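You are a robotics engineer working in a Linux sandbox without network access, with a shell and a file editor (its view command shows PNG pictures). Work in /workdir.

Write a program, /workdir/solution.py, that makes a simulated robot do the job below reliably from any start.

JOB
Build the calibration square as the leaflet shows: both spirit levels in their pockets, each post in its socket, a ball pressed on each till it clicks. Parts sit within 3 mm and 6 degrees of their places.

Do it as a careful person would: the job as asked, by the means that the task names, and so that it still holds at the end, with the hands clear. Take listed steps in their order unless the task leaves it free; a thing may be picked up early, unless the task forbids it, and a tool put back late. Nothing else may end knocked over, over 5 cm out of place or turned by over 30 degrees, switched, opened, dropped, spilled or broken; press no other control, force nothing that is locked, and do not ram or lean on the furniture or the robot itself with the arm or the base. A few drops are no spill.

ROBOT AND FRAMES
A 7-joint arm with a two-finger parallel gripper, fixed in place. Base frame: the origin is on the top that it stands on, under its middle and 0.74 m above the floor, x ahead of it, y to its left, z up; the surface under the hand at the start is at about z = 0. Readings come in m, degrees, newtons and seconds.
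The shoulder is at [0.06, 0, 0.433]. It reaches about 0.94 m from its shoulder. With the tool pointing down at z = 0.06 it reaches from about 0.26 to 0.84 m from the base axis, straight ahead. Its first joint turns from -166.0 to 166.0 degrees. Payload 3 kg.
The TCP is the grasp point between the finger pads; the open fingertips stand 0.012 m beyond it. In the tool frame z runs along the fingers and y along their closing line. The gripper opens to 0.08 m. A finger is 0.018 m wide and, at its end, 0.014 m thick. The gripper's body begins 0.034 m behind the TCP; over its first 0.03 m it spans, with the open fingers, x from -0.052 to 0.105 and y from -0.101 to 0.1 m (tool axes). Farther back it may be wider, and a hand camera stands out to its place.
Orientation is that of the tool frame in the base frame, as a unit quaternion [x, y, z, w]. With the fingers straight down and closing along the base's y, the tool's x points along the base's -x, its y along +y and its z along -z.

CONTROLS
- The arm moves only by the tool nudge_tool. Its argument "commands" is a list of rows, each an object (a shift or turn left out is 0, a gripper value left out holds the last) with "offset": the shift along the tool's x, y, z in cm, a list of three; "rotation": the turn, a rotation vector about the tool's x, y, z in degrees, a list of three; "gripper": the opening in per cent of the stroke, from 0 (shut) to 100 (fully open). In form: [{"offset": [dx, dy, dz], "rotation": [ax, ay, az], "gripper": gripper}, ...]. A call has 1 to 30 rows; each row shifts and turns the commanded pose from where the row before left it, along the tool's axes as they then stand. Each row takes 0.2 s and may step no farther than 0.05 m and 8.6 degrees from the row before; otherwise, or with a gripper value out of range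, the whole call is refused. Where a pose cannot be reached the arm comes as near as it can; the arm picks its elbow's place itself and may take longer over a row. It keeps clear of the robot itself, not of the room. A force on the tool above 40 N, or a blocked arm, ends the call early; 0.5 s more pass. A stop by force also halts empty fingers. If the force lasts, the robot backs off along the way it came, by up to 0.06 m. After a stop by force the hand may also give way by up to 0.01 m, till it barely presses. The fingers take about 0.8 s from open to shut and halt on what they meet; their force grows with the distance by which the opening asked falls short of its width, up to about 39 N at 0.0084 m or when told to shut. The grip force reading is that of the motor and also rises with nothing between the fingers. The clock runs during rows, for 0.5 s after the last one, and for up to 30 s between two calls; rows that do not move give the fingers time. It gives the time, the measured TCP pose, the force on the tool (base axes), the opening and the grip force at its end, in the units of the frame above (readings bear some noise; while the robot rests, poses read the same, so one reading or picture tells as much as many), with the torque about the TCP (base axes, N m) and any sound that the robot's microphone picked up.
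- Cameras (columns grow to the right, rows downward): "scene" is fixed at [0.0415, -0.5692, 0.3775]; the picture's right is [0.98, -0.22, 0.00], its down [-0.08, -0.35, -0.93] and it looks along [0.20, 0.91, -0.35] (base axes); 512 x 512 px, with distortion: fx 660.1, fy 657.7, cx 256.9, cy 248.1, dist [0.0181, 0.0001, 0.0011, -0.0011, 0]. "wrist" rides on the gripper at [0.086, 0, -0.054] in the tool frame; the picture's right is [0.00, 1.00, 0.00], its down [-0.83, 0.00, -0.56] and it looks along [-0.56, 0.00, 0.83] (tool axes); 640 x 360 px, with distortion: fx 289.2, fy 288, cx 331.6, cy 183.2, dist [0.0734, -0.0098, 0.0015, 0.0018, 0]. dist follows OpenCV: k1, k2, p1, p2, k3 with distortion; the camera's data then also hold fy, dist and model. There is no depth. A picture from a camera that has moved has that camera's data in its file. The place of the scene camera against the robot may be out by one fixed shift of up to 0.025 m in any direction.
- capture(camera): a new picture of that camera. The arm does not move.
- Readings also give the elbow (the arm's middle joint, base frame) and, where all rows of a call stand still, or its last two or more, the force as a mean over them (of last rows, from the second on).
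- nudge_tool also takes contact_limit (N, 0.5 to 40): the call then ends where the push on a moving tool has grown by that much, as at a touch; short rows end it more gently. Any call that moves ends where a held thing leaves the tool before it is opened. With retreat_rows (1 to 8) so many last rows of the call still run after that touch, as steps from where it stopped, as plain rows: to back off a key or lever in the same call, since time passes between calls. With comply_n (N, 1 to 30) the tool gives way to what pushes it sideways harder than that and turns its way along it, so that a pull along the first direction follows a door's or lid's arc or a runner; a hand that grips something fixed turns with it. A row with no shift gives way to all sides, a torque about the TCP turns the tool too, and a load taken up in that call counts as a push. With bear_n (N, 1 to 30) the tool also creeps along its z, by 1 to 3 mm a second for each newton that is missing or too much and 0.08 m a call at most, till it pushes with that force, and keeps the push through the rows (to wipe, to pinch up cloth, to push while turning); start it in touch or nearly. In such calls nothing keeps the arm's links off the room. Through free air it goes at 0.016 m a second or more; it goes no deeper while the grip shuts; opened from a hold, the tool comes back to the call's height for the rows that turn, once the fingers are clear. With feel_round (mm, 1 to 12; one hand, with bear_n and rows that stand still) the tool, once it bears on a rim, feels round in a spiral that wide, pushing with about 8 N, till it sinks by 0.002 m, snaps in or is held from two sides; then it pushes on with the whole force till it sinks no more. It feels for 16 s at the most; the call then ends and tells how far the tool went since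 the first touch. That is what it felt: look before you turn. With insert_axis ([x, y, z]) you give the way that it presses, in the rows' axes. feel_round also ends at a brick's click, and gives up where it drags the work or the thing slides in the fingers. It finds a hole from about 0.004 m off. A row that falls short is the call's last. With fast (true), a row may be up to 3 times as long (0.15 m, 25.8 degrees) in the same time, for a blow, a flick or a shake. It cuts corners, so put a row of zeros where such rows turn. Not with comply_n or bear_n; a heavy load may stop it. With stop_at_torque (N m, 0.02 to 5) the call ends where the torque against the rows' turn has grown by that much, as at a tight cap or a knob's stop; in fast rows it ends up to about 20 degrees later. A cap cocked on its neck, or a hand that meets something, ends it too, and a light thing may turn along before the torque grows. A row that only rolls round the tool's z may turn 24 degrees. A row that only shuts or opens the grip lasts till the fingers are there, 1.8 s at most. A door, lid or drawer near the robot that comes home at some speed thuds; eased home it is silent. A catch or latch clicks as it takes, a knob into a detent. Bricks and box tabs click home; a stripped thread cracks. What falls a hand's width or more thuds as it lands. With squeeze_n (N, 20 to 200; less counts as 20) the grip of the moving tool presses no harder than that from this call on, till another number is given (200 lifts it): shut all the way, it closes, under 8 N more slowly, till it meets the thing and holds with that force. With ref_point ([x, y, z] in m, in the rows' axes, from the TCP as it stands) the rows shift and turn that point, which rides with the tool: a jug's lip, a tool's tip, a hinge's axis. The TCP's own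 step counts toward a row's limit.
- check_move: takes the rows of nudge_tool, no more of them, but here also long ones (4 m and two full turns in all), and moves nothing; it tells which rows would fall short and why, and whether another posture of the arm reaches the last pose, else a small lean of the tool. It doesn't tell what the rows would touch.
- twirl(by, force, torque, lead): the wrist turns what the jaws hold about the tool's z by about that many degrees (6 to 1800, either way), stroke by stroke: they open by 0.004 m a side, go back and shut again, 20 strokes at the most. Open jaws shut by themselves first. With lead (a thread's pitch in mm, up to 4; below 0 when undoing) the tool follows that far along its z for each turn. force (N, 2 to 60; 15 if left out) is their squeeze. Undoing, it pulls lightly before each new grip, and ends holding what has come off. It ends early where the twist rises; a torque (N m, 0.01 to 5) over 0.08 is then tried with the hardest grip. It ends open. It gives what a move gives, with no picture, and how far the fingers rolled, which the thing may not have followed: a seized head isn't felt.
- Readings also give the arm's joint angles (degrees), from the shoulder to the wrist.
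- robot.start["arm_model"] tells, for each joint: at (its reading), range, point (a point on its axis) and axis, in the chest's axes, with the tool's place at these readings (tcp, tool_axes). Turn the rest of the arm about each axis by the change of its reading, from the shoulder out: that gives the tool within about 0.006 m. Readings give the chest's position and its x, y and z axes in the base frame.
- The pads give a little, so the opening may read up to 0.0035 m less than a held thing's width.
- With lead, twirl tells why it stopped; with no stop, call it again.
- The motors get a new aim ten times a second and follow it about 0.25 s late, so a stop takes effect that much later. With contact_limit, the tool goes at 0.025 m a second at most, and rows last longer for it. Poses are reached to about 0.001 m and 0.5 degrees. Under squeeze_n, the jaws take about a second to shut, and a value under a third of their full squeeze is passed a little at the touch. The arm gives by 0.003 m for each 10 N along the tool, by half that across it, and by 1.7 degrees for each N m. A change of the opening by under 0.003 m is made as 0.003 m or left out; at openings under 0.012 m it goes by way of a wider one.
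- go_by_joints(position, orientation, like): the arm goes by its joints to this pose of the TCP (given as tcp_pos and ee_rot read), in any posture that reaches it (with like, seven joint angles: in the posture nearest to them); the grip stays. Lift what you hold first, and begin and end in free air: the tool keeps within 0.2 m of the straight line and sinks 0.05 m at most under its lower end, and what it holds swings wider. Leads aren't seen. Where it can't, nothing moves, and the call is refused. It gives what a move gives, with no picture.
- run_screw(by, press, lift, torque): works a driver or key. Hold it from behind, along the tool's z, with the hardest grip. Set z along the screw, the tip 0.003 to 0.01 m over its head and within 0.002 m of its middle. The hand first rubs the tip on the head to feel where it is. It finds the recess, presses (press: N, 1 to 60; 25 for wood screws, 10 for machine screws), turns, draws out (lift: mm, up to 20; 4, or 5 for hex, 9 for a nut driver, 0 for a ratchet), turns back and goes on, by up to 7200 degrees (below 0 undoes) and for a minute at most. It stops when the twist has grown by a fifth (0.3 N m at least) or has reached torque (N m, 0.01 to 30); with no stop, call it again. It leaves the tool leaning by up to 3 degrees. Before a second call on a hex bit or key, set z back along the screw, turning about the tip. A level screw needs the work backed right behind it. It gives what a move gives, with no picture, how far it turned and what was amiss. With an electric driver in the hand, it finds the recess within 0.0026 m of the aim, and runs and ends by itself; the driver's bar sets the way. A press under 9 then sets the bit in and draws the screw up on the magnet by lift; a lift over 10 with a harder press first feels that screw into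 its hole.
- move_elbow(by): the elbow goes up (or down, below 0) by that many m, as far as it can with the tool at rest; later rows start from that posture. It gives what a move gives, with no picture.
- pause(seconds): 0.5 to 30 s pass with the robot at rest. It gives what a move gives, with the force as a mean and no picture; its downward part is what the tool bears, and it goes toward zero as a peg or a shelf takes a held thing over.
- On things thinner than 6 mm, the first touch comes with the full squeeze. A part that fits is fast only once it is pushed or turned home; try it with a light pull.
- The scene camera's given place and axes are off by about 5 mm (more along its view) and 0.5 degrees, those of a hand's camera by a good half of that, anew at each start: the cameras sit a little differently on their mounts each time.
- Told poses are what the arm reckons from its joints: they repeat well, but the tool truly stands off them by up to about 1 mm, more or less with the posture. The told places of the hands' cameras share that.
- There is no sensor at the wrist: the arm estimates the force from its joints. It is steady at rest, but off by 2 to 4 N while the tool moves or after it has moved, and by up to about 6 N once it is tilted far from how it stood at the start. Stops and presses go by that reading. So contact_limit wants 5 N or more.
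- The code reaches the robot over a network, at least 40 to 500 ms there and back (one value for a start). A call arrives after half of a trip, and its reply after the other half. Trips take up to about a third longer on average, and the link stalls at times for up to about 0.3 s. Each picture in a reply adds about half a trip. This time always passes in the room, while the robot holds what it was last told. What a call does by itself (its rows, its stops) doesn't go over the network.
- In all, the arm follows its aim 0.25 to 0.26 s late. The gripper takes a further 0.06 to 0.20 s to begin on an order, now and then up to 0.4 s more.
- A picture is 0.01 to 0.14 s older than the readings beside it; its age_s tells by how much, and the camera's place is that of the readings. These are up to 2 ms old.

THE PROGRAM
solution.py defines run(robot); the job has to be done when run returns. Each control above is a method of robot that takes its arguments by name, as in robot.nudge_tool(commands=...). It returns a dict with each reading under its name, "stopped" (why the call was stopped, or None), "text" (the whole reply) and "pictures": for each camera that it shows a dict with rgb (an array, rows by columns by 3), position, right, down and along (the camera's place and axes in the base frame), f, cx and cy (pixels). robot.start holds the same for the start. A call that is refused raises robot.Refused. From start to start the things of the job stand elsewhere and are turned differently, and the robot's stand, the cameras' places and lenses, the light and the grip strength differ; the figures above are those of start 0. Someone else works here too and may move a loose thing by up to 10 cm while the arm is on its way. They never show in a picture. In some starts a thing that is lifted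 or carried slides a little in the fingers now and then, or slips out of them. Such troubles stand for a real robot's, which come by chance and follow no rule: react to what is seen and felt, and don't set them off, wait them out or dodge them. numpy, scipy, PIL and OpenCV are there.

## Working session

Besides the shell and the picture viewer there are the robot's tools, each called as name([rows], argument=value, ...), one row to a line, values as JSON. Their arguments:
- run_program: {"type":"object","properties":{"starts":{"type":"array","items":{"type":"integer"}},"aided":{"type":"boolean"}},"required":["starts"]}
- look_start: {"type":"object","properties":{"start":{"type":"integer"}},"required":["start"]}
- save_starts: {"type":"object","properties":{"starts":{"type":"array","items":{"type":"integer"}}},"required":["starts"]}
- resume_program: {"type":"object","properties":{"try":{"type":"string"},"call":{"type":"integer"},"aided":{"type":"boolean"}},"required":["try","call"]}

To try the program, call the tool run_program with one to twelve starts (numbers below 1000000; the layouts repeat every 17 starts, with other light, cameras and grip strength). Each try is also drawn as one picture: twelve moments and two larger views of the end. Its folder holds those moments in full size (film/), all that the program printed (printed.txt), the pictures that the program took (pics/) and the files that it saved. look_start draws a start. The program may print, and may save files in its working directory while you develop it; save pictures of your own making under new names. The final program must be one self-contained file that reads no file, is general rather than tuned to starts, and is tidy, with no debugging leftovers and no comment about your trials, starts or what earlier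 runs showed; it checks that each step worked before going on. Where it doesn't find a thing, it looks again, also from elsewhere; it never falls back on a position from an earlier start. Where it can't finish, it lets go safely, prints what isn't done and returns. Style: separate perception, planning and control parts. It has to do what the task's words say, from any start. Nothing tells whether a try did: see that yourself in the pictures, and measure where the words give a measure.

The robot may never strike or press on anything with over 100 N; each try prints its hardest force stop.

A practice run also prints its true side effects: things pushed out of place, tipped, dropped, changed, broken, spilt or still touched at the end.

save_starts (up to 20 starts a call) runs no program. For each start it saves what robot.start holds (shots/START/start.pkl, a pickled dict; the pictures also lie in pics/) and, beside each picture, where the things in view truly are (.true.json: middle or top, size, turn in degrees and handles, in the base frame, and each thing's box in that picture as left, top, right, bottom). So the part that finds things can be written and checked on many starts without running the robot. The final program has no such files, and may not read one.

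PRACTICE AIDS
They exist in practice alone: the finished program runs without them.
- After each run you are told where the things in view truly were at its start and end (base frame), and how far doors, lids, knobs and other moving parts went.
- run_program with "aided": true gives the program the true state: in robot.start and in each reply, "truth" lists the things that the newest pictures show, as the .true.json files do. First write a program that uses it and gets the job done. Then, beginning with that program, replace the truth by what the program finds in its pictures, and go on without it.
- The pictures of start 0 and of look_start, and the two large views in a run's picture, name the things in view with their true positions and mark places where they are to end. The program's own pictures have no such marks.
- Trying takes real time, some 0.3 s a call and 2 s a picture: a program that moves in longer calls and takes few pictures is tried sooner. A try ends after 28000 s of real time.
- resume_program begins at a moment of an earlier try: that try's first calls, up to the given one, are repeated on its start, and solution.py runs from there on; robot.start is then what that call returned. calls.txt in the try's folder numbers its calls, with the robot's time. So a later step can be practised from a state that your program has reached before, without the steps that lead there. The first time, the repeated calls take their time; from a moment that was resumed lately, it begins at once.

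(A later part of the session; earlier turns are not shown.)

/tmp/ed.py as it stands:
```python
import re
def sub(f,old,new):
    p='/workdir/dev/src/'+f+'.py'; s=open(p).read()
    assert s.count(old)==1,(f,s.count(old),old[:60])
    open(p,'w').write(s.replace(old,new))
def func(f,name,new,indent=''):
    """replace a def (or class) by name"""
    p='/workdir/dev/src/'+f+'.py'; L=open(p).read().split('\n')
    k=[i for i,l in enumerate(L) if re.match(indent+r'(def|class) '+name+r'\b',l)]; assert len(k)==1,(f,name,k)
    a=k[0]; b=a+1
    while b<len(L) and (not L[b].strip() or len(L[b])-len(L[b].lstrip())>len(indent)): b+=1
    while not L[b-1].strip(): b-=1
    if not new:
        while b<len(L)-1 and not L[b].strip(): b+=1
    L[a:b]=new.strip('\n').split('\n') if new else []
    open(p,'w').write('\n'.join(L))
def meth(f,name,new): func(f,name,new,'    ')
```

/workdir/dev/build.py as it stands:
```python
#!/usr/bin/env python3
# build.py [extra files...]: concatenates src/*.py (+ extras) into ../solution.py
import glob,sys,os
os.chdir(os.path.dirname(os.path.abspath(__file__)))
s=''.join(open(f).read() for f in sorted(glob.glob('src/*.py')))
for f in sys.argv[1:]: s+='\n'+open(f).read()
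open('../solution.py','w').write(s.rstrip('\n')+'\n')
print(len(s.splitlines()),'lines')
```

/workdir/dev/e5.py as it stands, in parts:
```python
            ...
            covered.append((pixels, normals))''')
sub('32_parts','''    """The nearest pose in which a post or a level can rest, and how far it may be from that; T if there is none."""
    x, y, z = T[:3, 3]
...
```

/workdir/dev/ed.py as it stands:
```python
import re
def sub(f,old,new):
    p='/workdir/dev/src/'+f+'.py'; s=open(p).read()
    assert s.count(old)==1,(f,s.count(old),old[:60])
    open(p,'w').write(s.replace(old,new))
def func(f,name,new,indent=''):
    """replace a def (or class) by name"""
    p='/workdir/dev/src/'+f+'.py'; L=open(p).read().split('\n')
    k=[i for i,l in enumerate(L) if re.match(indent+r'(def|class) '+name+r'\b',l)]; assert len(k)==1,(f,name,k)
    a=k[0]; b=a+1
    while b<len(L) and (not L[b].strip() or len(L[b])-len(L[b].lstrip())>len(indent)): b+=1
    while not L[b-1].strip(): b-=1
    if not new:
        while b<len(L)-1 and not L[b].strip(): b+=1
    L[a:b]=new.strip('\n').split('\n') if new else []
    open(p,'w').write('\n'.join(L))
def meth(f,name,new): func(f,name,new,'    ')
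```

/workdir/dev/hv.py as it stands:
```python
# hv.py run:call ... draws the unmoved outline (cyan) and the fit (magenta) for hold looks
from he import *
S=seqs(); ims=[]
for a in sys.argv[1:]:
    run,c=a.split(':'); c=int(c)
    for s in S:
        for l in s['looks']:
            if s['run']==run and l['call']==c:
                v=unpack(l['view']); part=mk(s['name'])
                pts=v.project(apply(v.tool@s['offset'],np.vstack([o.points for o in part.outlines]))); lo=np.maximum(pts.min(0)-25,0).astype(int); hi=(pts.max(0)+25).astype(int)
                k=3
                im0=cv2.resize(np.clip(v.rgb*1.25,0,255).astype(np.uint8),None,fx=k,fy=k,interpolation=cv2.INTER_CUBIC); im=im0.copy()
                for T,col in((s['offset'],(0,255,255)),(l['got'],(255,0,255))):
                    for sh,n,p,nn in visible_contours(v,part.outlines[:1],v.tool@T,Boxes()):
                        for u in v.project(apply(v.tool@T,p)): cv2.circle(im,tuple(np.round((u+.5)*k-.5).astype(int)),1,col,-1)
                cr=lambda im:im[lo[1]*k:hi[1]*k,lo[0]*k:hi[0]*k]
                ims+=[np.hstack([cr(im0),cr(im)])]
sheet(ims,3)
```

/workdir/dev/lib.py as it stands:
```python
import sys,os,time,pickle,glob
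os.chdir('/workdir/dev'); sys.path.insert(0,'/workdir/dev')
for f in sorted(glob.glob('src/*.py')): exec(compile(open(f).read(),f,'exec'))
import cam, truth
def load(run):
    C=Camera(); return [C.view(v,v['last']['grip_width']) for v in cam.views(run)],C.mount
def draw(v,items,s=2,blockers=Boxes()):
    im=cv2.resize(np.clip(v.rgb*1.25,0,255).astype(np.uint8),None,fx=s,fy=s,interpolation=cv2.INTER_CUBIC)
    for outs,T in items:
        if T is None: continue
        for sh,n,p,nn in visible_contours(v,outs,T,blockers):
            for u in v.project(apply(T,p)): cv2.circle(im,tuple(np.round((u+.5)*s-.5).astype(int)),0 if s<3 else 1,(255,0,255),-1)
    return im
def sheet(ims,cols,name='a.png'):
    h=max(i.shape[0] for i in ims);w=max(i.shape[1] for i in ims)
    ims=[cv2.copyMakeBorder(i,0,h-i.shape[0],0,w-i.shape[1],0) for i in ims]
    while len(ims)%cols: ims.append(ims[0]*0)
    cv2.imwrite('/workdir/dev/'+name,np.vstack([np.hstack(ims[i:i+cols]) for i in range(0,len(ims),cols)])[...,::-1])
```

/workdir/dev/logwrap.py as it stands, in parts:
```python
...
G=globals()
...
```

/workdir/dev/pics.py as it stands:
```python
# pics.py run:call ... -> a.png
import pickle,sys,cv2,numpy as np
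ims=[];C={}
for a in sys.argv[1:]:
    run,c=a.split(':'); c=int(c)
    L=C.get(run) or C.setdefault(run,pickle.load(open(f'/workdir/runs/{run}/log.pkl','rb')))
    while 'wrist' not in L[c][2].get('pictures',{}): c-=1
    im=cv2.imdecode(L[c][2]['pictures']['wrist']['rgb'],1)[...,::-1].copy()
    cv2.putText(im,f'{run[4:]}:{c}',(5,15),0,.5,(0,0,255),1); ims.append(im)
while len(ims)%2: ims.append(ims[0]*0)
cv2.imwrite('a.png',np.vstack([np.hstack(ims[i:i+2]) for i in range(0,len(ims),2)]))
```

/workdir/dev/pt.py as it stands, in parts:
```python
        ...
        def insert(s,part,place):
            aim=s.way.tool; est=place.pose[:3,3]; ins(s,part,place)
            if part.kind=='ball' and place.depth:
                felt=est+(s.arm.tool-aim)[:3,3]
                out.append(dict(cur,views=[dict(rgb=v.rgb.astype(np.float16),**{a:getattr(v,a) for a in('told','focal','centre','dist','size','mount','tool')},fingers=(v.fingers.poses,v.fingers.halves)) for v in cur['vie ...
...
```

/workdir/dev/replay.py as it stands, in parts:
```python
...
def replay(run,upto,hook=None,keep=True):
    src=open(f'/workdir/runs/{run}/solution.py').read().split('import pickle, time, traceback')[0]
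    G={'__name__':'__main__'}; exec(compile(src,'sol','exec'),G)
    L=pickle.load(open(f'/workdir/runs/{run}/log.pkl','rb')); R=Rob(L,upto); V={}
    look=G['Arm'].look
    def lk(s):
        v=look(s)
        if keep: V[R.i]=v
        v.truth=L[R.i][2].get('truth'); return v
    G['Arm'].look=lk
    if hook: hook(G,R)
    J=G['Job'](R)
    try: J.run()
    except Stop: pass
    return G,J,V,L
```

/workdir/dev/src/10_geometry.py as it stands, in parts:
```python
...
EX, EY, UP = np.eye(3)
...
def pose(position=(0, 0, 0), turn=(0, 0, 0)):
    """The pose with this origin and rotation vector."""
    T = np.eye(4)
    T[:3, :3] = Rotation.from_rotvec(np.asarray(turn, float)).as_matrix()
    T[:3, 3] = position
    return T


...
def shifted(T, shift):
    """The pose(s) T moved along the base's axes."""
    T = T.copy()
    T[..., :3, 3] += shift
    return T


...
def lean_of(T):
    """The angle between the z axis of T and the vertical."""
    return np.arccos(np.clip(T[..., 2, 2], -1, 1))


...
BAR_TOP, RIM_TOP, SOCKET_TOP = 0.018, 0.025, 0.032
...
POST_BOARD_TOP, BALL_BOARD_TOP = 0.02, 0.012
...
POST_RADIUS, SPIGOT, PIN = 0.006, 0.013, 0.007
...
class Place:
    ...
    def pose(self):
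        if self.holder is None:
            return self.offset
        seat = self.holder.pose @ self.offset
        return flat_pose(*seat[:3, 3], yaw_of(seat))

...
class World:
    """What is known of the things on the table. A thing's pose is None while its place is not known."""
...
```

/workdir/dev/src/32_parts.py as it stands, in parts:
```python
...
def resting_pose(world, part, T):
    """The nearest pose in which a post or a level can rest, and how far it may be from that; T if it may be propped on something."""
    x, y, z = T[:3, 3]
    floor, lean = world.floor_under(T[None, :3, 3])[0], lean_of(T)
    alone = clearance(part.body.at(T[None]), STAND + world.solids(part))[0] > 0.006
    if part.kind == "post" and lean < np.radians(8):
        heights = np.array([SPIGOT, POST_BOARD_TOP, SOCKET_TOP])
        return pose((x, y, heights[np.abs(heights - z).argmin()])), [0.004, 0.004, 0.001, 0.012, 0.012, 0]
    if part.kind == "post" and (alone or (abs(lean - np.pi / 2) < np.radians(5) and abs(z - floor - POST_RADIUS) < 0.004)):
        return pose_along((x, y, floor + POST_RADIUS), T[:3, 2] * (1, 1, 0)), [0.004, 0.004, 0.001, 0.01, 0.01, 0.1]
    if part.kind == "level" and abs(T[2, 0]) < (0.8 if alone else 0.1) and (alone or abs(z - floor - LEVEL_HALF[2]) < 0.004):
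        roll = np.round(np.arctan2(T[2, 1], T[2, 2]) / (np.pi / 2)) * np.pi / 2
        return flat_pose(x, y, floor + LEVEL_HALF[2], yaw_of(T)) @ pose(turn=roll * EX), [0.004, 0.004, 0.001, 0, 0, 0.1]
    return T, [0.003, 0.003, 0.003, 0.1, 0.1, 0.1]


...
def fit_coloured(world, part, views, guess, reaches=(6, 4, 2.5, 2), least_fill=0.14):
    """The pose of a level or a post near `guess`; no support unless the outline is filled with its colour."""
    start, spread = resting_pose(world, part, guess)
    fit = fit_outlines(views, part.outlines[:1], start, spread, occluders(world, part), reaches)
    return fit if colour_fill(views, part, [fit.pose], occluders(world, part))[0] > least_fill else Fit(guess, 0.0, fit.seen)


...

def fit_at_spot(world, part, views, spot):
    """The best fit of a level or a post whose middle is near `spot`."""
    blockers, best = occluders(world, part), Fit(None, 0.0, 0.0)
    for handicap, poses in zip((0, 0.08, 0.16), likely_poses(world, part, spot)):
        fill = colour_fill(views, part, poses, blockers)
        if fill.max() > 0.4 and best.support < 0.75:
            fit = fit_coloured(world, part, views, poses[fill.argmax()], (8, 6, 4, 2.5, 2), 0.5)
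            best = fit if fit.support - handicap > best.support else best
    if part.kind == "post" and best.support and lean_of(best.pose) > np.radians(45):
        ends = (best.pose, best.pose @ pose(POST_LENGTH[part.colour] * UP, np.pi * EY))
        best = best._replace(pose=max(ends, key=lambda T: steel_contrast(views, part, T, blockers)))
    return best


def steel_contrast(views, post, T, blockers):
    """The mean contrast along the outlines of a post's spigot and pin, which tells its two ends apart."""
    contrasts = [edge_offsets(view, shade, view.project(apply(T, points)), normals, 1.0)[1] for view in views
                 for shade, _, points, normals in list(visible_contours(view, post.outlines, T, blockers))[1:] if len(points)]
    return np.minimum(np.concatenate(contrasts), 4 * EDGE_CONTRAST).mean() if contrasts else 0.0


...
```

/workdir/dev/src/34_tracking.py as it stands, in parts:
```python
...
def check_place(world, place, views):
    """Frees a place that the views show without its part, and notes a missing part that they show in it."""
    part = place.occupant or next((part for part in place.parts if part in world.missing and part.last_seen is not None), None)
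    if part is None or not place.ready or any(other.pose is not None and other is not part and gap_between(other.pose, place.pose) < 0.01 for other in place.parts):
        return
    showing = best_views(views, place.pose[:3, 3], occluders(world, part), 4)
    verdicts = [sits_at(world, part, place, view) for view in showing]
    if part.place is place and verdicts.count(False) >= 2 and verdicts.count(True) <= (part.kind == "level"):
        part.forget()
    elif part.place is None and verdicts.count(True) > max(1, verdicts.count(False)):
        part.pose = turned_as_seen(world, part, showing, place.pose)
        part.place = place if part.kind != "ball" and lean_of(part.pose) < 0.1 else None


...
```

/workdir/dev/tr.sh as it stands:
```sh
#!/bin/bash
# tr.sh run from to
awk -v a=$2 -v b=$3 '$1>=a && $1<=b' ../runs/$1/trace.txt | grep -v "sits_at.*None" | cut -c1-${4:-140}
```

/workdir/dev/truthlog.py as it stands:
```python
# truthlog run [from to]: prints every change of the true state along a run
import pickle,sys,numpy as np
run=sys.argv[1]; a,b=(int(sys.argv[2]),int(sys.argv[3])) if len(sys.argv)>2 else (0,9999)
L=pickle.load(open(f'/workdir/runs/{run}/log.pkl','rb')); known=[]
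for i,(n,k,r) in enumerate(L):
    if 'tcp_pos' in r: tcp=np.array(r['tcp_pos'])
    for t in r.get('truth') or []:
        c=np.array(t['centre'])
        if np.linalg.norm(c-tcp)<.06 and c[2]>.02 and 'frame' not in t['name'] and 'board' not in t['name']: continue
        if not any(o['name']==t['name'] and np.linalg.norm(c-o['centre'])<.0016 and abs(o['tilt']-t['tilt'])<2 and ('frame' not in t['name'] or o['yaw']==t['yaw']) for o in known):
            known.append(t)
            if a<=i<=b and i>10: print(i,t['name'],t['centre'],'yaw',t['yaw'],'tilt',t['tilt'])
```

```bash
cd /workdir/dev; export OMP_NUM_THREADS=1; ./tr.sh 025_start59 165 213 | cut -c1-150; python calls.py 025_start59 205 216 | cut -c1-200; python hv.py 025_start59:199 025_start59:207 025_start59:212 025_start59:216; python truthlog.py 025_start59 190 216 | grep "blue\|frame" | cut -c1-120
```

```text
 165 _insert off [ 0.2 -0.7  0.5] F [-1.6  0.7  0.7] 
 168 put done yellow post c0.8 at [ 0.542 -0.203  0.097] yaw 161 tilt 29 open 19 rise 29 -> the yellow post 
 168 plan_pick blue post c0.4 at [ 0.2   -0.191  0.096] yaw 120 tilt 20 open 20 rise 20 -> None 
 173 track blue post n1 sup 0.97 seen 1.00 d [-0.2 -0.1  0. ] turn [-0.4  0.1  0. ] 
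 175 track blue post n2 sup 0.96 seen 1.00 d [-0.2 -0.3  0.6] turn [0.  0.2 0. ] 
 177 track blue post n3 sup 0.92 seen 0.92 d [0.2 0.4 0.4] turn [ 0.2 -0.1 -0. ] 
 179 take SETBACK the blue post slipped out of the fingers
 188 update_world 4 views missing [] 
 188 plan_pick blue post c0.5 at [ 0.201 -0.196  0.097] yaw 150 tilt 20 open 20 rise 20 -> None 
 192 track blue post n1 sup 0.79 seen 1.00 d [ 2.1 -1.3  0.1] turn [ 0.1  0.5 -0. ] 
 194 track blue post n2 sup 0.79 seen 1.00 d [ 1.2 -1.4  0.6] turn [-0.8 -0.8 -0. ] 
 196 track blue post n3 sup 0.86 seen 0.91 d [ 1.2 -0.6  1.3] turn [-0.5 -0.9 -0. ] 
 199 fit_hold sup 0.98 seen 0.47 d [-0.  -1.1 -0.1] turn [0.5 0.4 0.2] 
 199 take done width 11.8 
 207 fit_hold sup 0.99 seen 0.47 d [-0.1 -0.1 -0.2] turn [ 0.2 -0.2  0. ] 
 208 track frame n1 sup 0.86 seen 0.61 d [-0.   0.3 -0.4] turn [0.  0.  0.2] 
 210 fit_hold sup 0.95 seen 0.47 d [ 0.   0.  -0.1] turn [-0.  0. -0.] 
 210 track frame n2 sup 0.81 seen 0.54 d [-0.2 -0.   0.1] turn [ 0.  0. -0.] 
 212 fit_hold sup 0.94 seen 0.48 d [ 0.   0.1 -0.1] turn [-0.  0. -0.] 
 212 track frame n3 sup 0.82 seen 0.47 d [-0.3 -0.   0.7] turn [ 0.  0. -0.] 
 213 _insert off [ 0.8 -1.1  2.8] F [-0.9  0.3  0.5] 
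205 go_by_joints  tcp [ 406.5 -321.6  149.5] F [-1.0, -0.3, -0.6] w 0.0118 t 327.0  
206 go_by_joints  tcp [ 439.7 -329.3  163.7] F [-1.5, 0.2, -0.3] w 0.0118 t 328.1  
207 capture tool [ 439.42 -328.49  163.52]
208 check_move every row is in reach
209 nudge_tool 2 rows sum [ -6.02   2.85 -20.18] lim 10.0 grip None tcp [ 433.2 -326.2  143.1] F [0.0, 0.1, -1.8] w 0.0118 t 330.5  
210 capture tool [ 433.06 -325.37  143.6 ]
211 nudge_tool 2 rows sum [ -4.94   3.27 -16.5 ] lim 10.0 grip None tcp [ 429.  -323.5  126.6] F [-0.2, 1.0, -1.3] w 0.0118 t 332.6  
212 capture tool [ 428.46 -322.88  126.61]
213 nudge_tool 18 rows sum [ -0.58   0.74 -25.96] lim 6.0 grip None tcp [ 428.7 -323.3  109.4] F [-0.9, 0.3, 0.5] w 0.0118 t 337.0 stopped in row 15: the force on the tool changed by as much as was as
214 nudge_tool 1 rows sum [0. 0. 0.] lim None grip 23.75 tcp [ 428.8 -323.4  109.8] F [-0.8, 0.6, 1.7] w 0.0189 t 338.1  
215 nudge_tool 17 rows sum [ 31.48 -19.79 121.31] lim None grip None tcp [ 459.3 -343.2  230.2] F [-0.7, 0.3, -1.1] w 0.0189 t 342.2  ['heard: thud']
216 capture tool [ 459.04 -342.32  229.83]

215 blue post [0.461, -0.415, 0.006] yaw -115.0 tilt 90Traceback (most recent call last):
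  File "/workdir/dev/hv.py", line 18, in <module>
    sheet(ims,3)
    ~~~~~^^^^^^^
  File "/workdir/dev/lib.py", line 15, in sheet
    h=max(i.shape[0] for i in ims);w=max(i.shape[1] for i in ims)
ValueError: max() iterable argument is empty
```

View /workdir/dev/a.png

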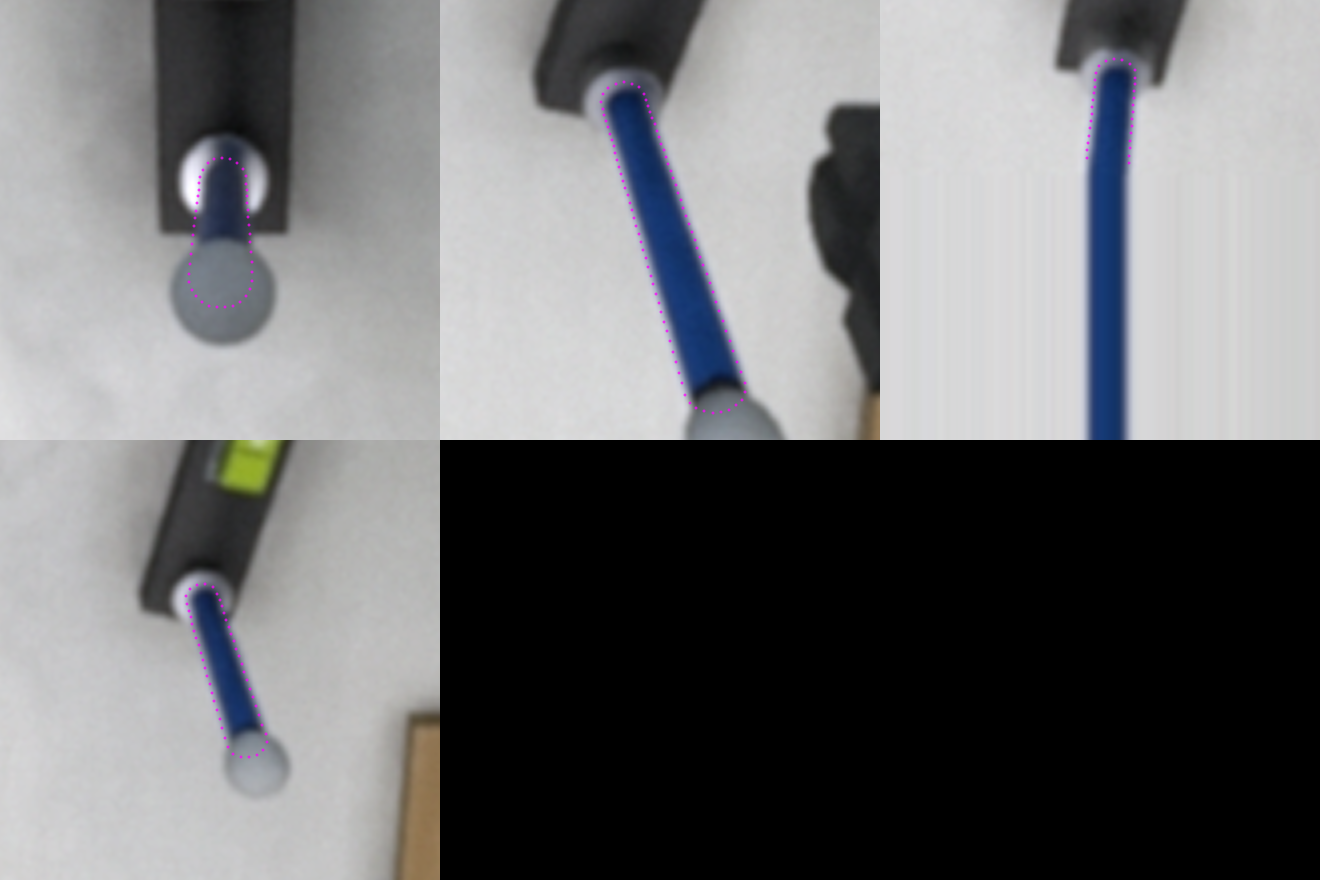

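```bash
cd /workdir/dev; export OMP_NUM_THREADS=1; python pics.py 025_start59:192 025_start59:196 025_start59:199 025_start59:207 025_start59:212 025_start59:216; python - <<'EOF'
import pickle
L=pickle.load(open('/workdir/runs/025_start59/log.pkl','rb'))
for i in (177,181,183,185,187,192,196,199,207,210,212,216):
    for t in L[i][2].get('truth') or []:
        if 'blue' in t['name'] or 'post board' in t['name']: print(i,t['name'],t['centre'],t['tilt'],t['yaw'])
EOF
```

```text
177 blue post [0.199, -0.191, 0.062] 0 -22.0
177 post board [0.223, -0.201, 0.01] 0 -22.0
181 blue post [0.202, -0.198, 0.075] 0 -26.0
181 post board [0.222, -0.201, 0.01] 0 -22.0
183 blue post [0.202, -0.198, 0.075] 0 -26.0
183 post board [0.222, -0.201, 0.01] 0 -22.0
185 blue post [0.202, -0.198, 0.075] 0 -26.0
185 post board [0.222, -0.201, 0.01] 0 -22.0
187 blue post [0.202, -0.198, 0.075] 0 -26.0
192 blue post [0.202, -0.198, 0.075] 0 -26.0
192 post board [0.222, -0.201, 0.01] 0 -22.0
196 blue post [0.202, -0.198, 0.075] 0 -26.0
196 post board [0.222, -0.201, 0.01] 0 -22.0
199 blue post [0.214, -0.205, 0.133] 1 -26.0
199 post board [0.222, -0.201, 0.01] 0 -22.0
207 blue post [0.436, -0.328, 0.141] 1 -29.0
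207 post board [0.222, -0.201, 0.01] 0 -22.0
210 blue post [0.43, -0.325, 0.121] 1 -30.0
210 post board [0.222, -0.201, 0.01] 0 -22.0
212 blue post [0.426, -0.322, 0.105] 1 -29.0
212 post board [0.222, -0.201, 0.01] 0 -22.0
216 blue post [0.461, -0.415, 0.006] 90 -115.0
216 post board [0.222, -0.201, 0.01] 0 -22.0
```

View /workdir/dev/a.png

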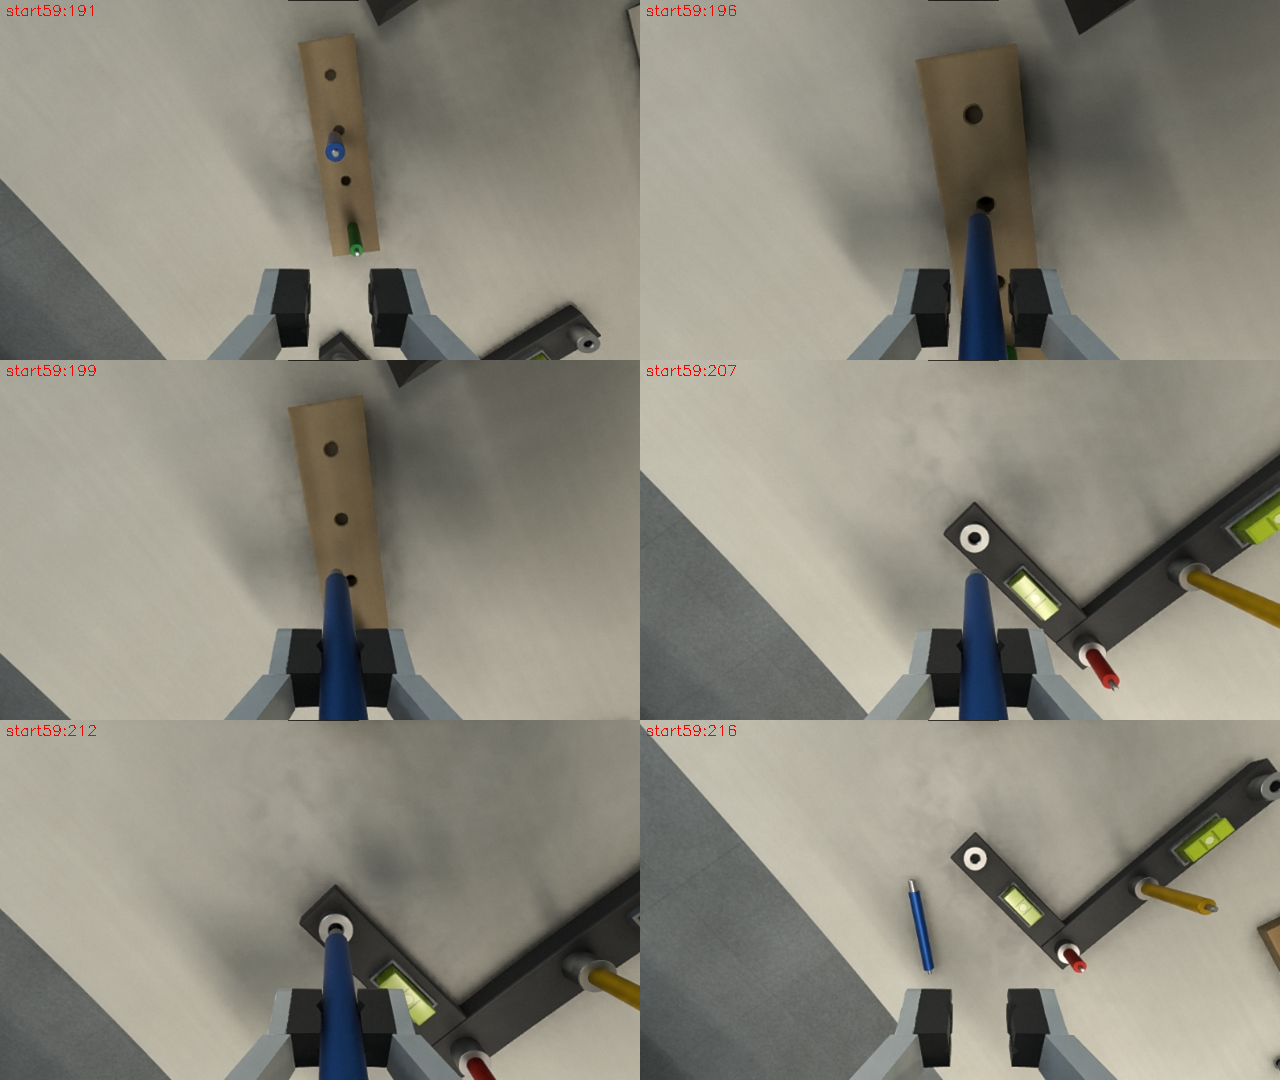

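```bash
cd /workdir/dev; export OMP_NUM_THREADS=1; cat > /tmp/e6.py <<'EOF'
import sys; sys.path.insert(0,'/workdir/dev')
from ed import *
sub('32_parts','[SPIGOT, POST_BOARD_TOP, SOCKET_TOP]','[SPIGOT, POST_BOARD_TOP, SOCKET_TOP, SOCKET_TOP + SPIGOT]')
sub('32_parts','''        best = best._replace(pose=max(ends, key=lambda T: steel_contrast(views, part, T, blockers)))
''','''        best = best._replace(pose=max(ends, key=lambda T: steel_contrast(views, part, T, blockers)))
    elif part.kind == "post" and best.support:
        beside_hole = fit_coloured(world, part, views, shifted(best.pose, SPIGOT * UP), (8, 6, 4, 2.5, 2), 0.5)
        best = beside_hole if beside_hole.support > best.support + 0.04 else best
''')
sub('34_tracking','elif part.place is None and verdicts','elif part.place is None and part.kind != "post" and verdicts')
EOF
python /tmp/e6.py; cat > pe.py <<'EOF'
from lib import *
import replay as R_, io, contextlib
def job(a):
    run,upto=a; o=[]
    def hook(G,R):
        f=G['fit_at_spot']
        def g(w,p,V,s):
            r=f(w,p,V,s)
            if p.kind=='post' and r.support>.5 and lean_of(r.pose)<.2:
                W=World()
                for x,y in zip(W.things,w.things): x.pose=y.pose
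                q=W.things[w.things.index(p)]; b=fit_coloured(W,q,V,shifted(r.pose,SPIGOT*UP),(8,6,4,2.5,2),.5)
                o.append('%s%d:%.2f/%.2f'%(p.colour[0],len(V),r.support,b.support)+('*%s'%b.pose[:3,3].round(3) if b.support>r.support else ''))
            return r
        G['fit_at_spot']=g
    with contextlib.redirect_stdout(io.StringIO()): R_.replay(run,upto,hook,False)
    return run+' '+' '.join(o)
if __name__=='__main__':
    from multiprocessing import Pool
    for o in Pool(2).imap(job,[('025_start59',189)]+[(os.path.basename(f),34) for f in sorted(glob.glob('../runs/02[245]_*')) if os.path.exists(f+'/log.pkl')]): print(o)
EOF
python pe.py
```

```text
025_start59 b2:0.97/0.81 y2:0.99/0.72 g2:0.97/0.00 r2:0.91/0.71 r3:0.94/0.00 b3:0.79/0.98*[ 0.202 -0.197  0.033]
022_start46 g2:0.99/0.77 b4:0.98/0.85 y4:0.94/0.79 r4:0.96/0.88
022_start47 b3:0.96/0.81 g4:0.97/0.70 r4:0.97/0.59 y2:0.96/0.78
022_start48 b2:0.98/0.79 y2:0.97/0.65 g3:0.95/0.00 r3:0.91/0.64
022_start49 b2:0.96/0.81 y2:0.99/0.75 g3:0.96/0.68 r3:0.91/0.60
022_start50 b2:0.96/0.80 y2:0.94/0.63 g3:0.93/0.00 r2:0.86/0.67
022_start51 b3:0.97/0.77 y2:1.00/0.72 g3:0.92/0.00 r3:0.89/0.51
022_start52 b5:0.92/0.76 y5:0.91/0.00 g4:0.92/0.00 r4:0.91/0.65
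022_start53 b3:0.94/0.78 y2:0.94/0.71 g4:0.91/0.71 r3:0.93/0.00
024_start35 b5:0.96/0.00 y3:0.87/0.00 g5:0.94/0.00 r5:0.79/0.68
024_start42 b3:0.99/0.76 y3:0.95/0.70 g4:0.97/0.00 r4:0.94/0.52
024_start5 b2:0.94/0.75 y2:0.97/0.69 g3:0.95/0.83 r3:0.89/0.67
024_start54 b2:0.97/0.81 y2:0.94/0.84 g2:0.92/0.63 r2:0.95/0.65
024_start56 b2:0.98/0.83 y2:0.99/0.71 g3:0.96/0.82 r3:0.83/0.76
024_start57 b2:0.98/0.91 y2:0.97/0.82 g3:0.98/0.81 r3:0.90/0.71
024_start58 b2:0.96/0.88 y2:0.99/0.78 g3:0.98/0.73 r3:0.85/0.71
025_start35 b5:0.94/0.00 y3:0.87/0.00 g5:0.94/0.00 r5:0.87/0.66
025_start42 b3:0.99/0.76 y3:0.94/0.71 g4:0.97/0.00 r4:0.92/0.50
025_start5 b2:0.94/0.77 y2:0.99/0.70 g3:0.97/0.83 r3:0.89/0.73
025_start59 b2:0.97/0.81 y2:0.99/0.72 g2:0.97/0.00 r2:0.91/0.71
025_start60 b3:0.98/0.85 y2:0.96/0.74 g4:0.97/0.00 r4:0.92/0.72
025_start61 b3:0.98/0.85 y3:1.00/0.78 g3:0.96/0.75 r3:0.93/0.65
025_start62 b2:0.99/0.88 g2:0.97/0.81 r2:0.88/0.69 y2:0.96/0.73
025_start63 b2:0.98/0.86 g2:1.00/0.85 r2:0.95/0.74 y3:0.95/0.73
```

```bash
cd /workdir/dev; python build.py logwrap.py; df -h /workdir | tail -1; cat > chk.py <<'EOF'
# chk.py prefix: setbacks, leaning and force stops of the runs
import pickle,sys,glob,re,numpy as np
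for f in sorted(glob.glob('/workdir/runs/%s*/log.pkl'%sys.argv[1])):
    L=pickle.load(open(f,'rb'))
    x=[(i,l[:60]) for i,(n,k,r) in enumerate(L) for l in r.get('text','').splitlines() if 'leant' in l or 'blocked' in l or 'out of reach' in l and n!='check_move' or 'thud' in l]
    F=max(np.linalg.norm(r['ft_force']) for n,k,r in L if 'ft_force' in r)
    print(f[14:-8],len(L),'F %.0f'%F,x[:6])
EOF
```

```text
2285 lines
/dev/vda        252G  7.6G   74G  10% /
```

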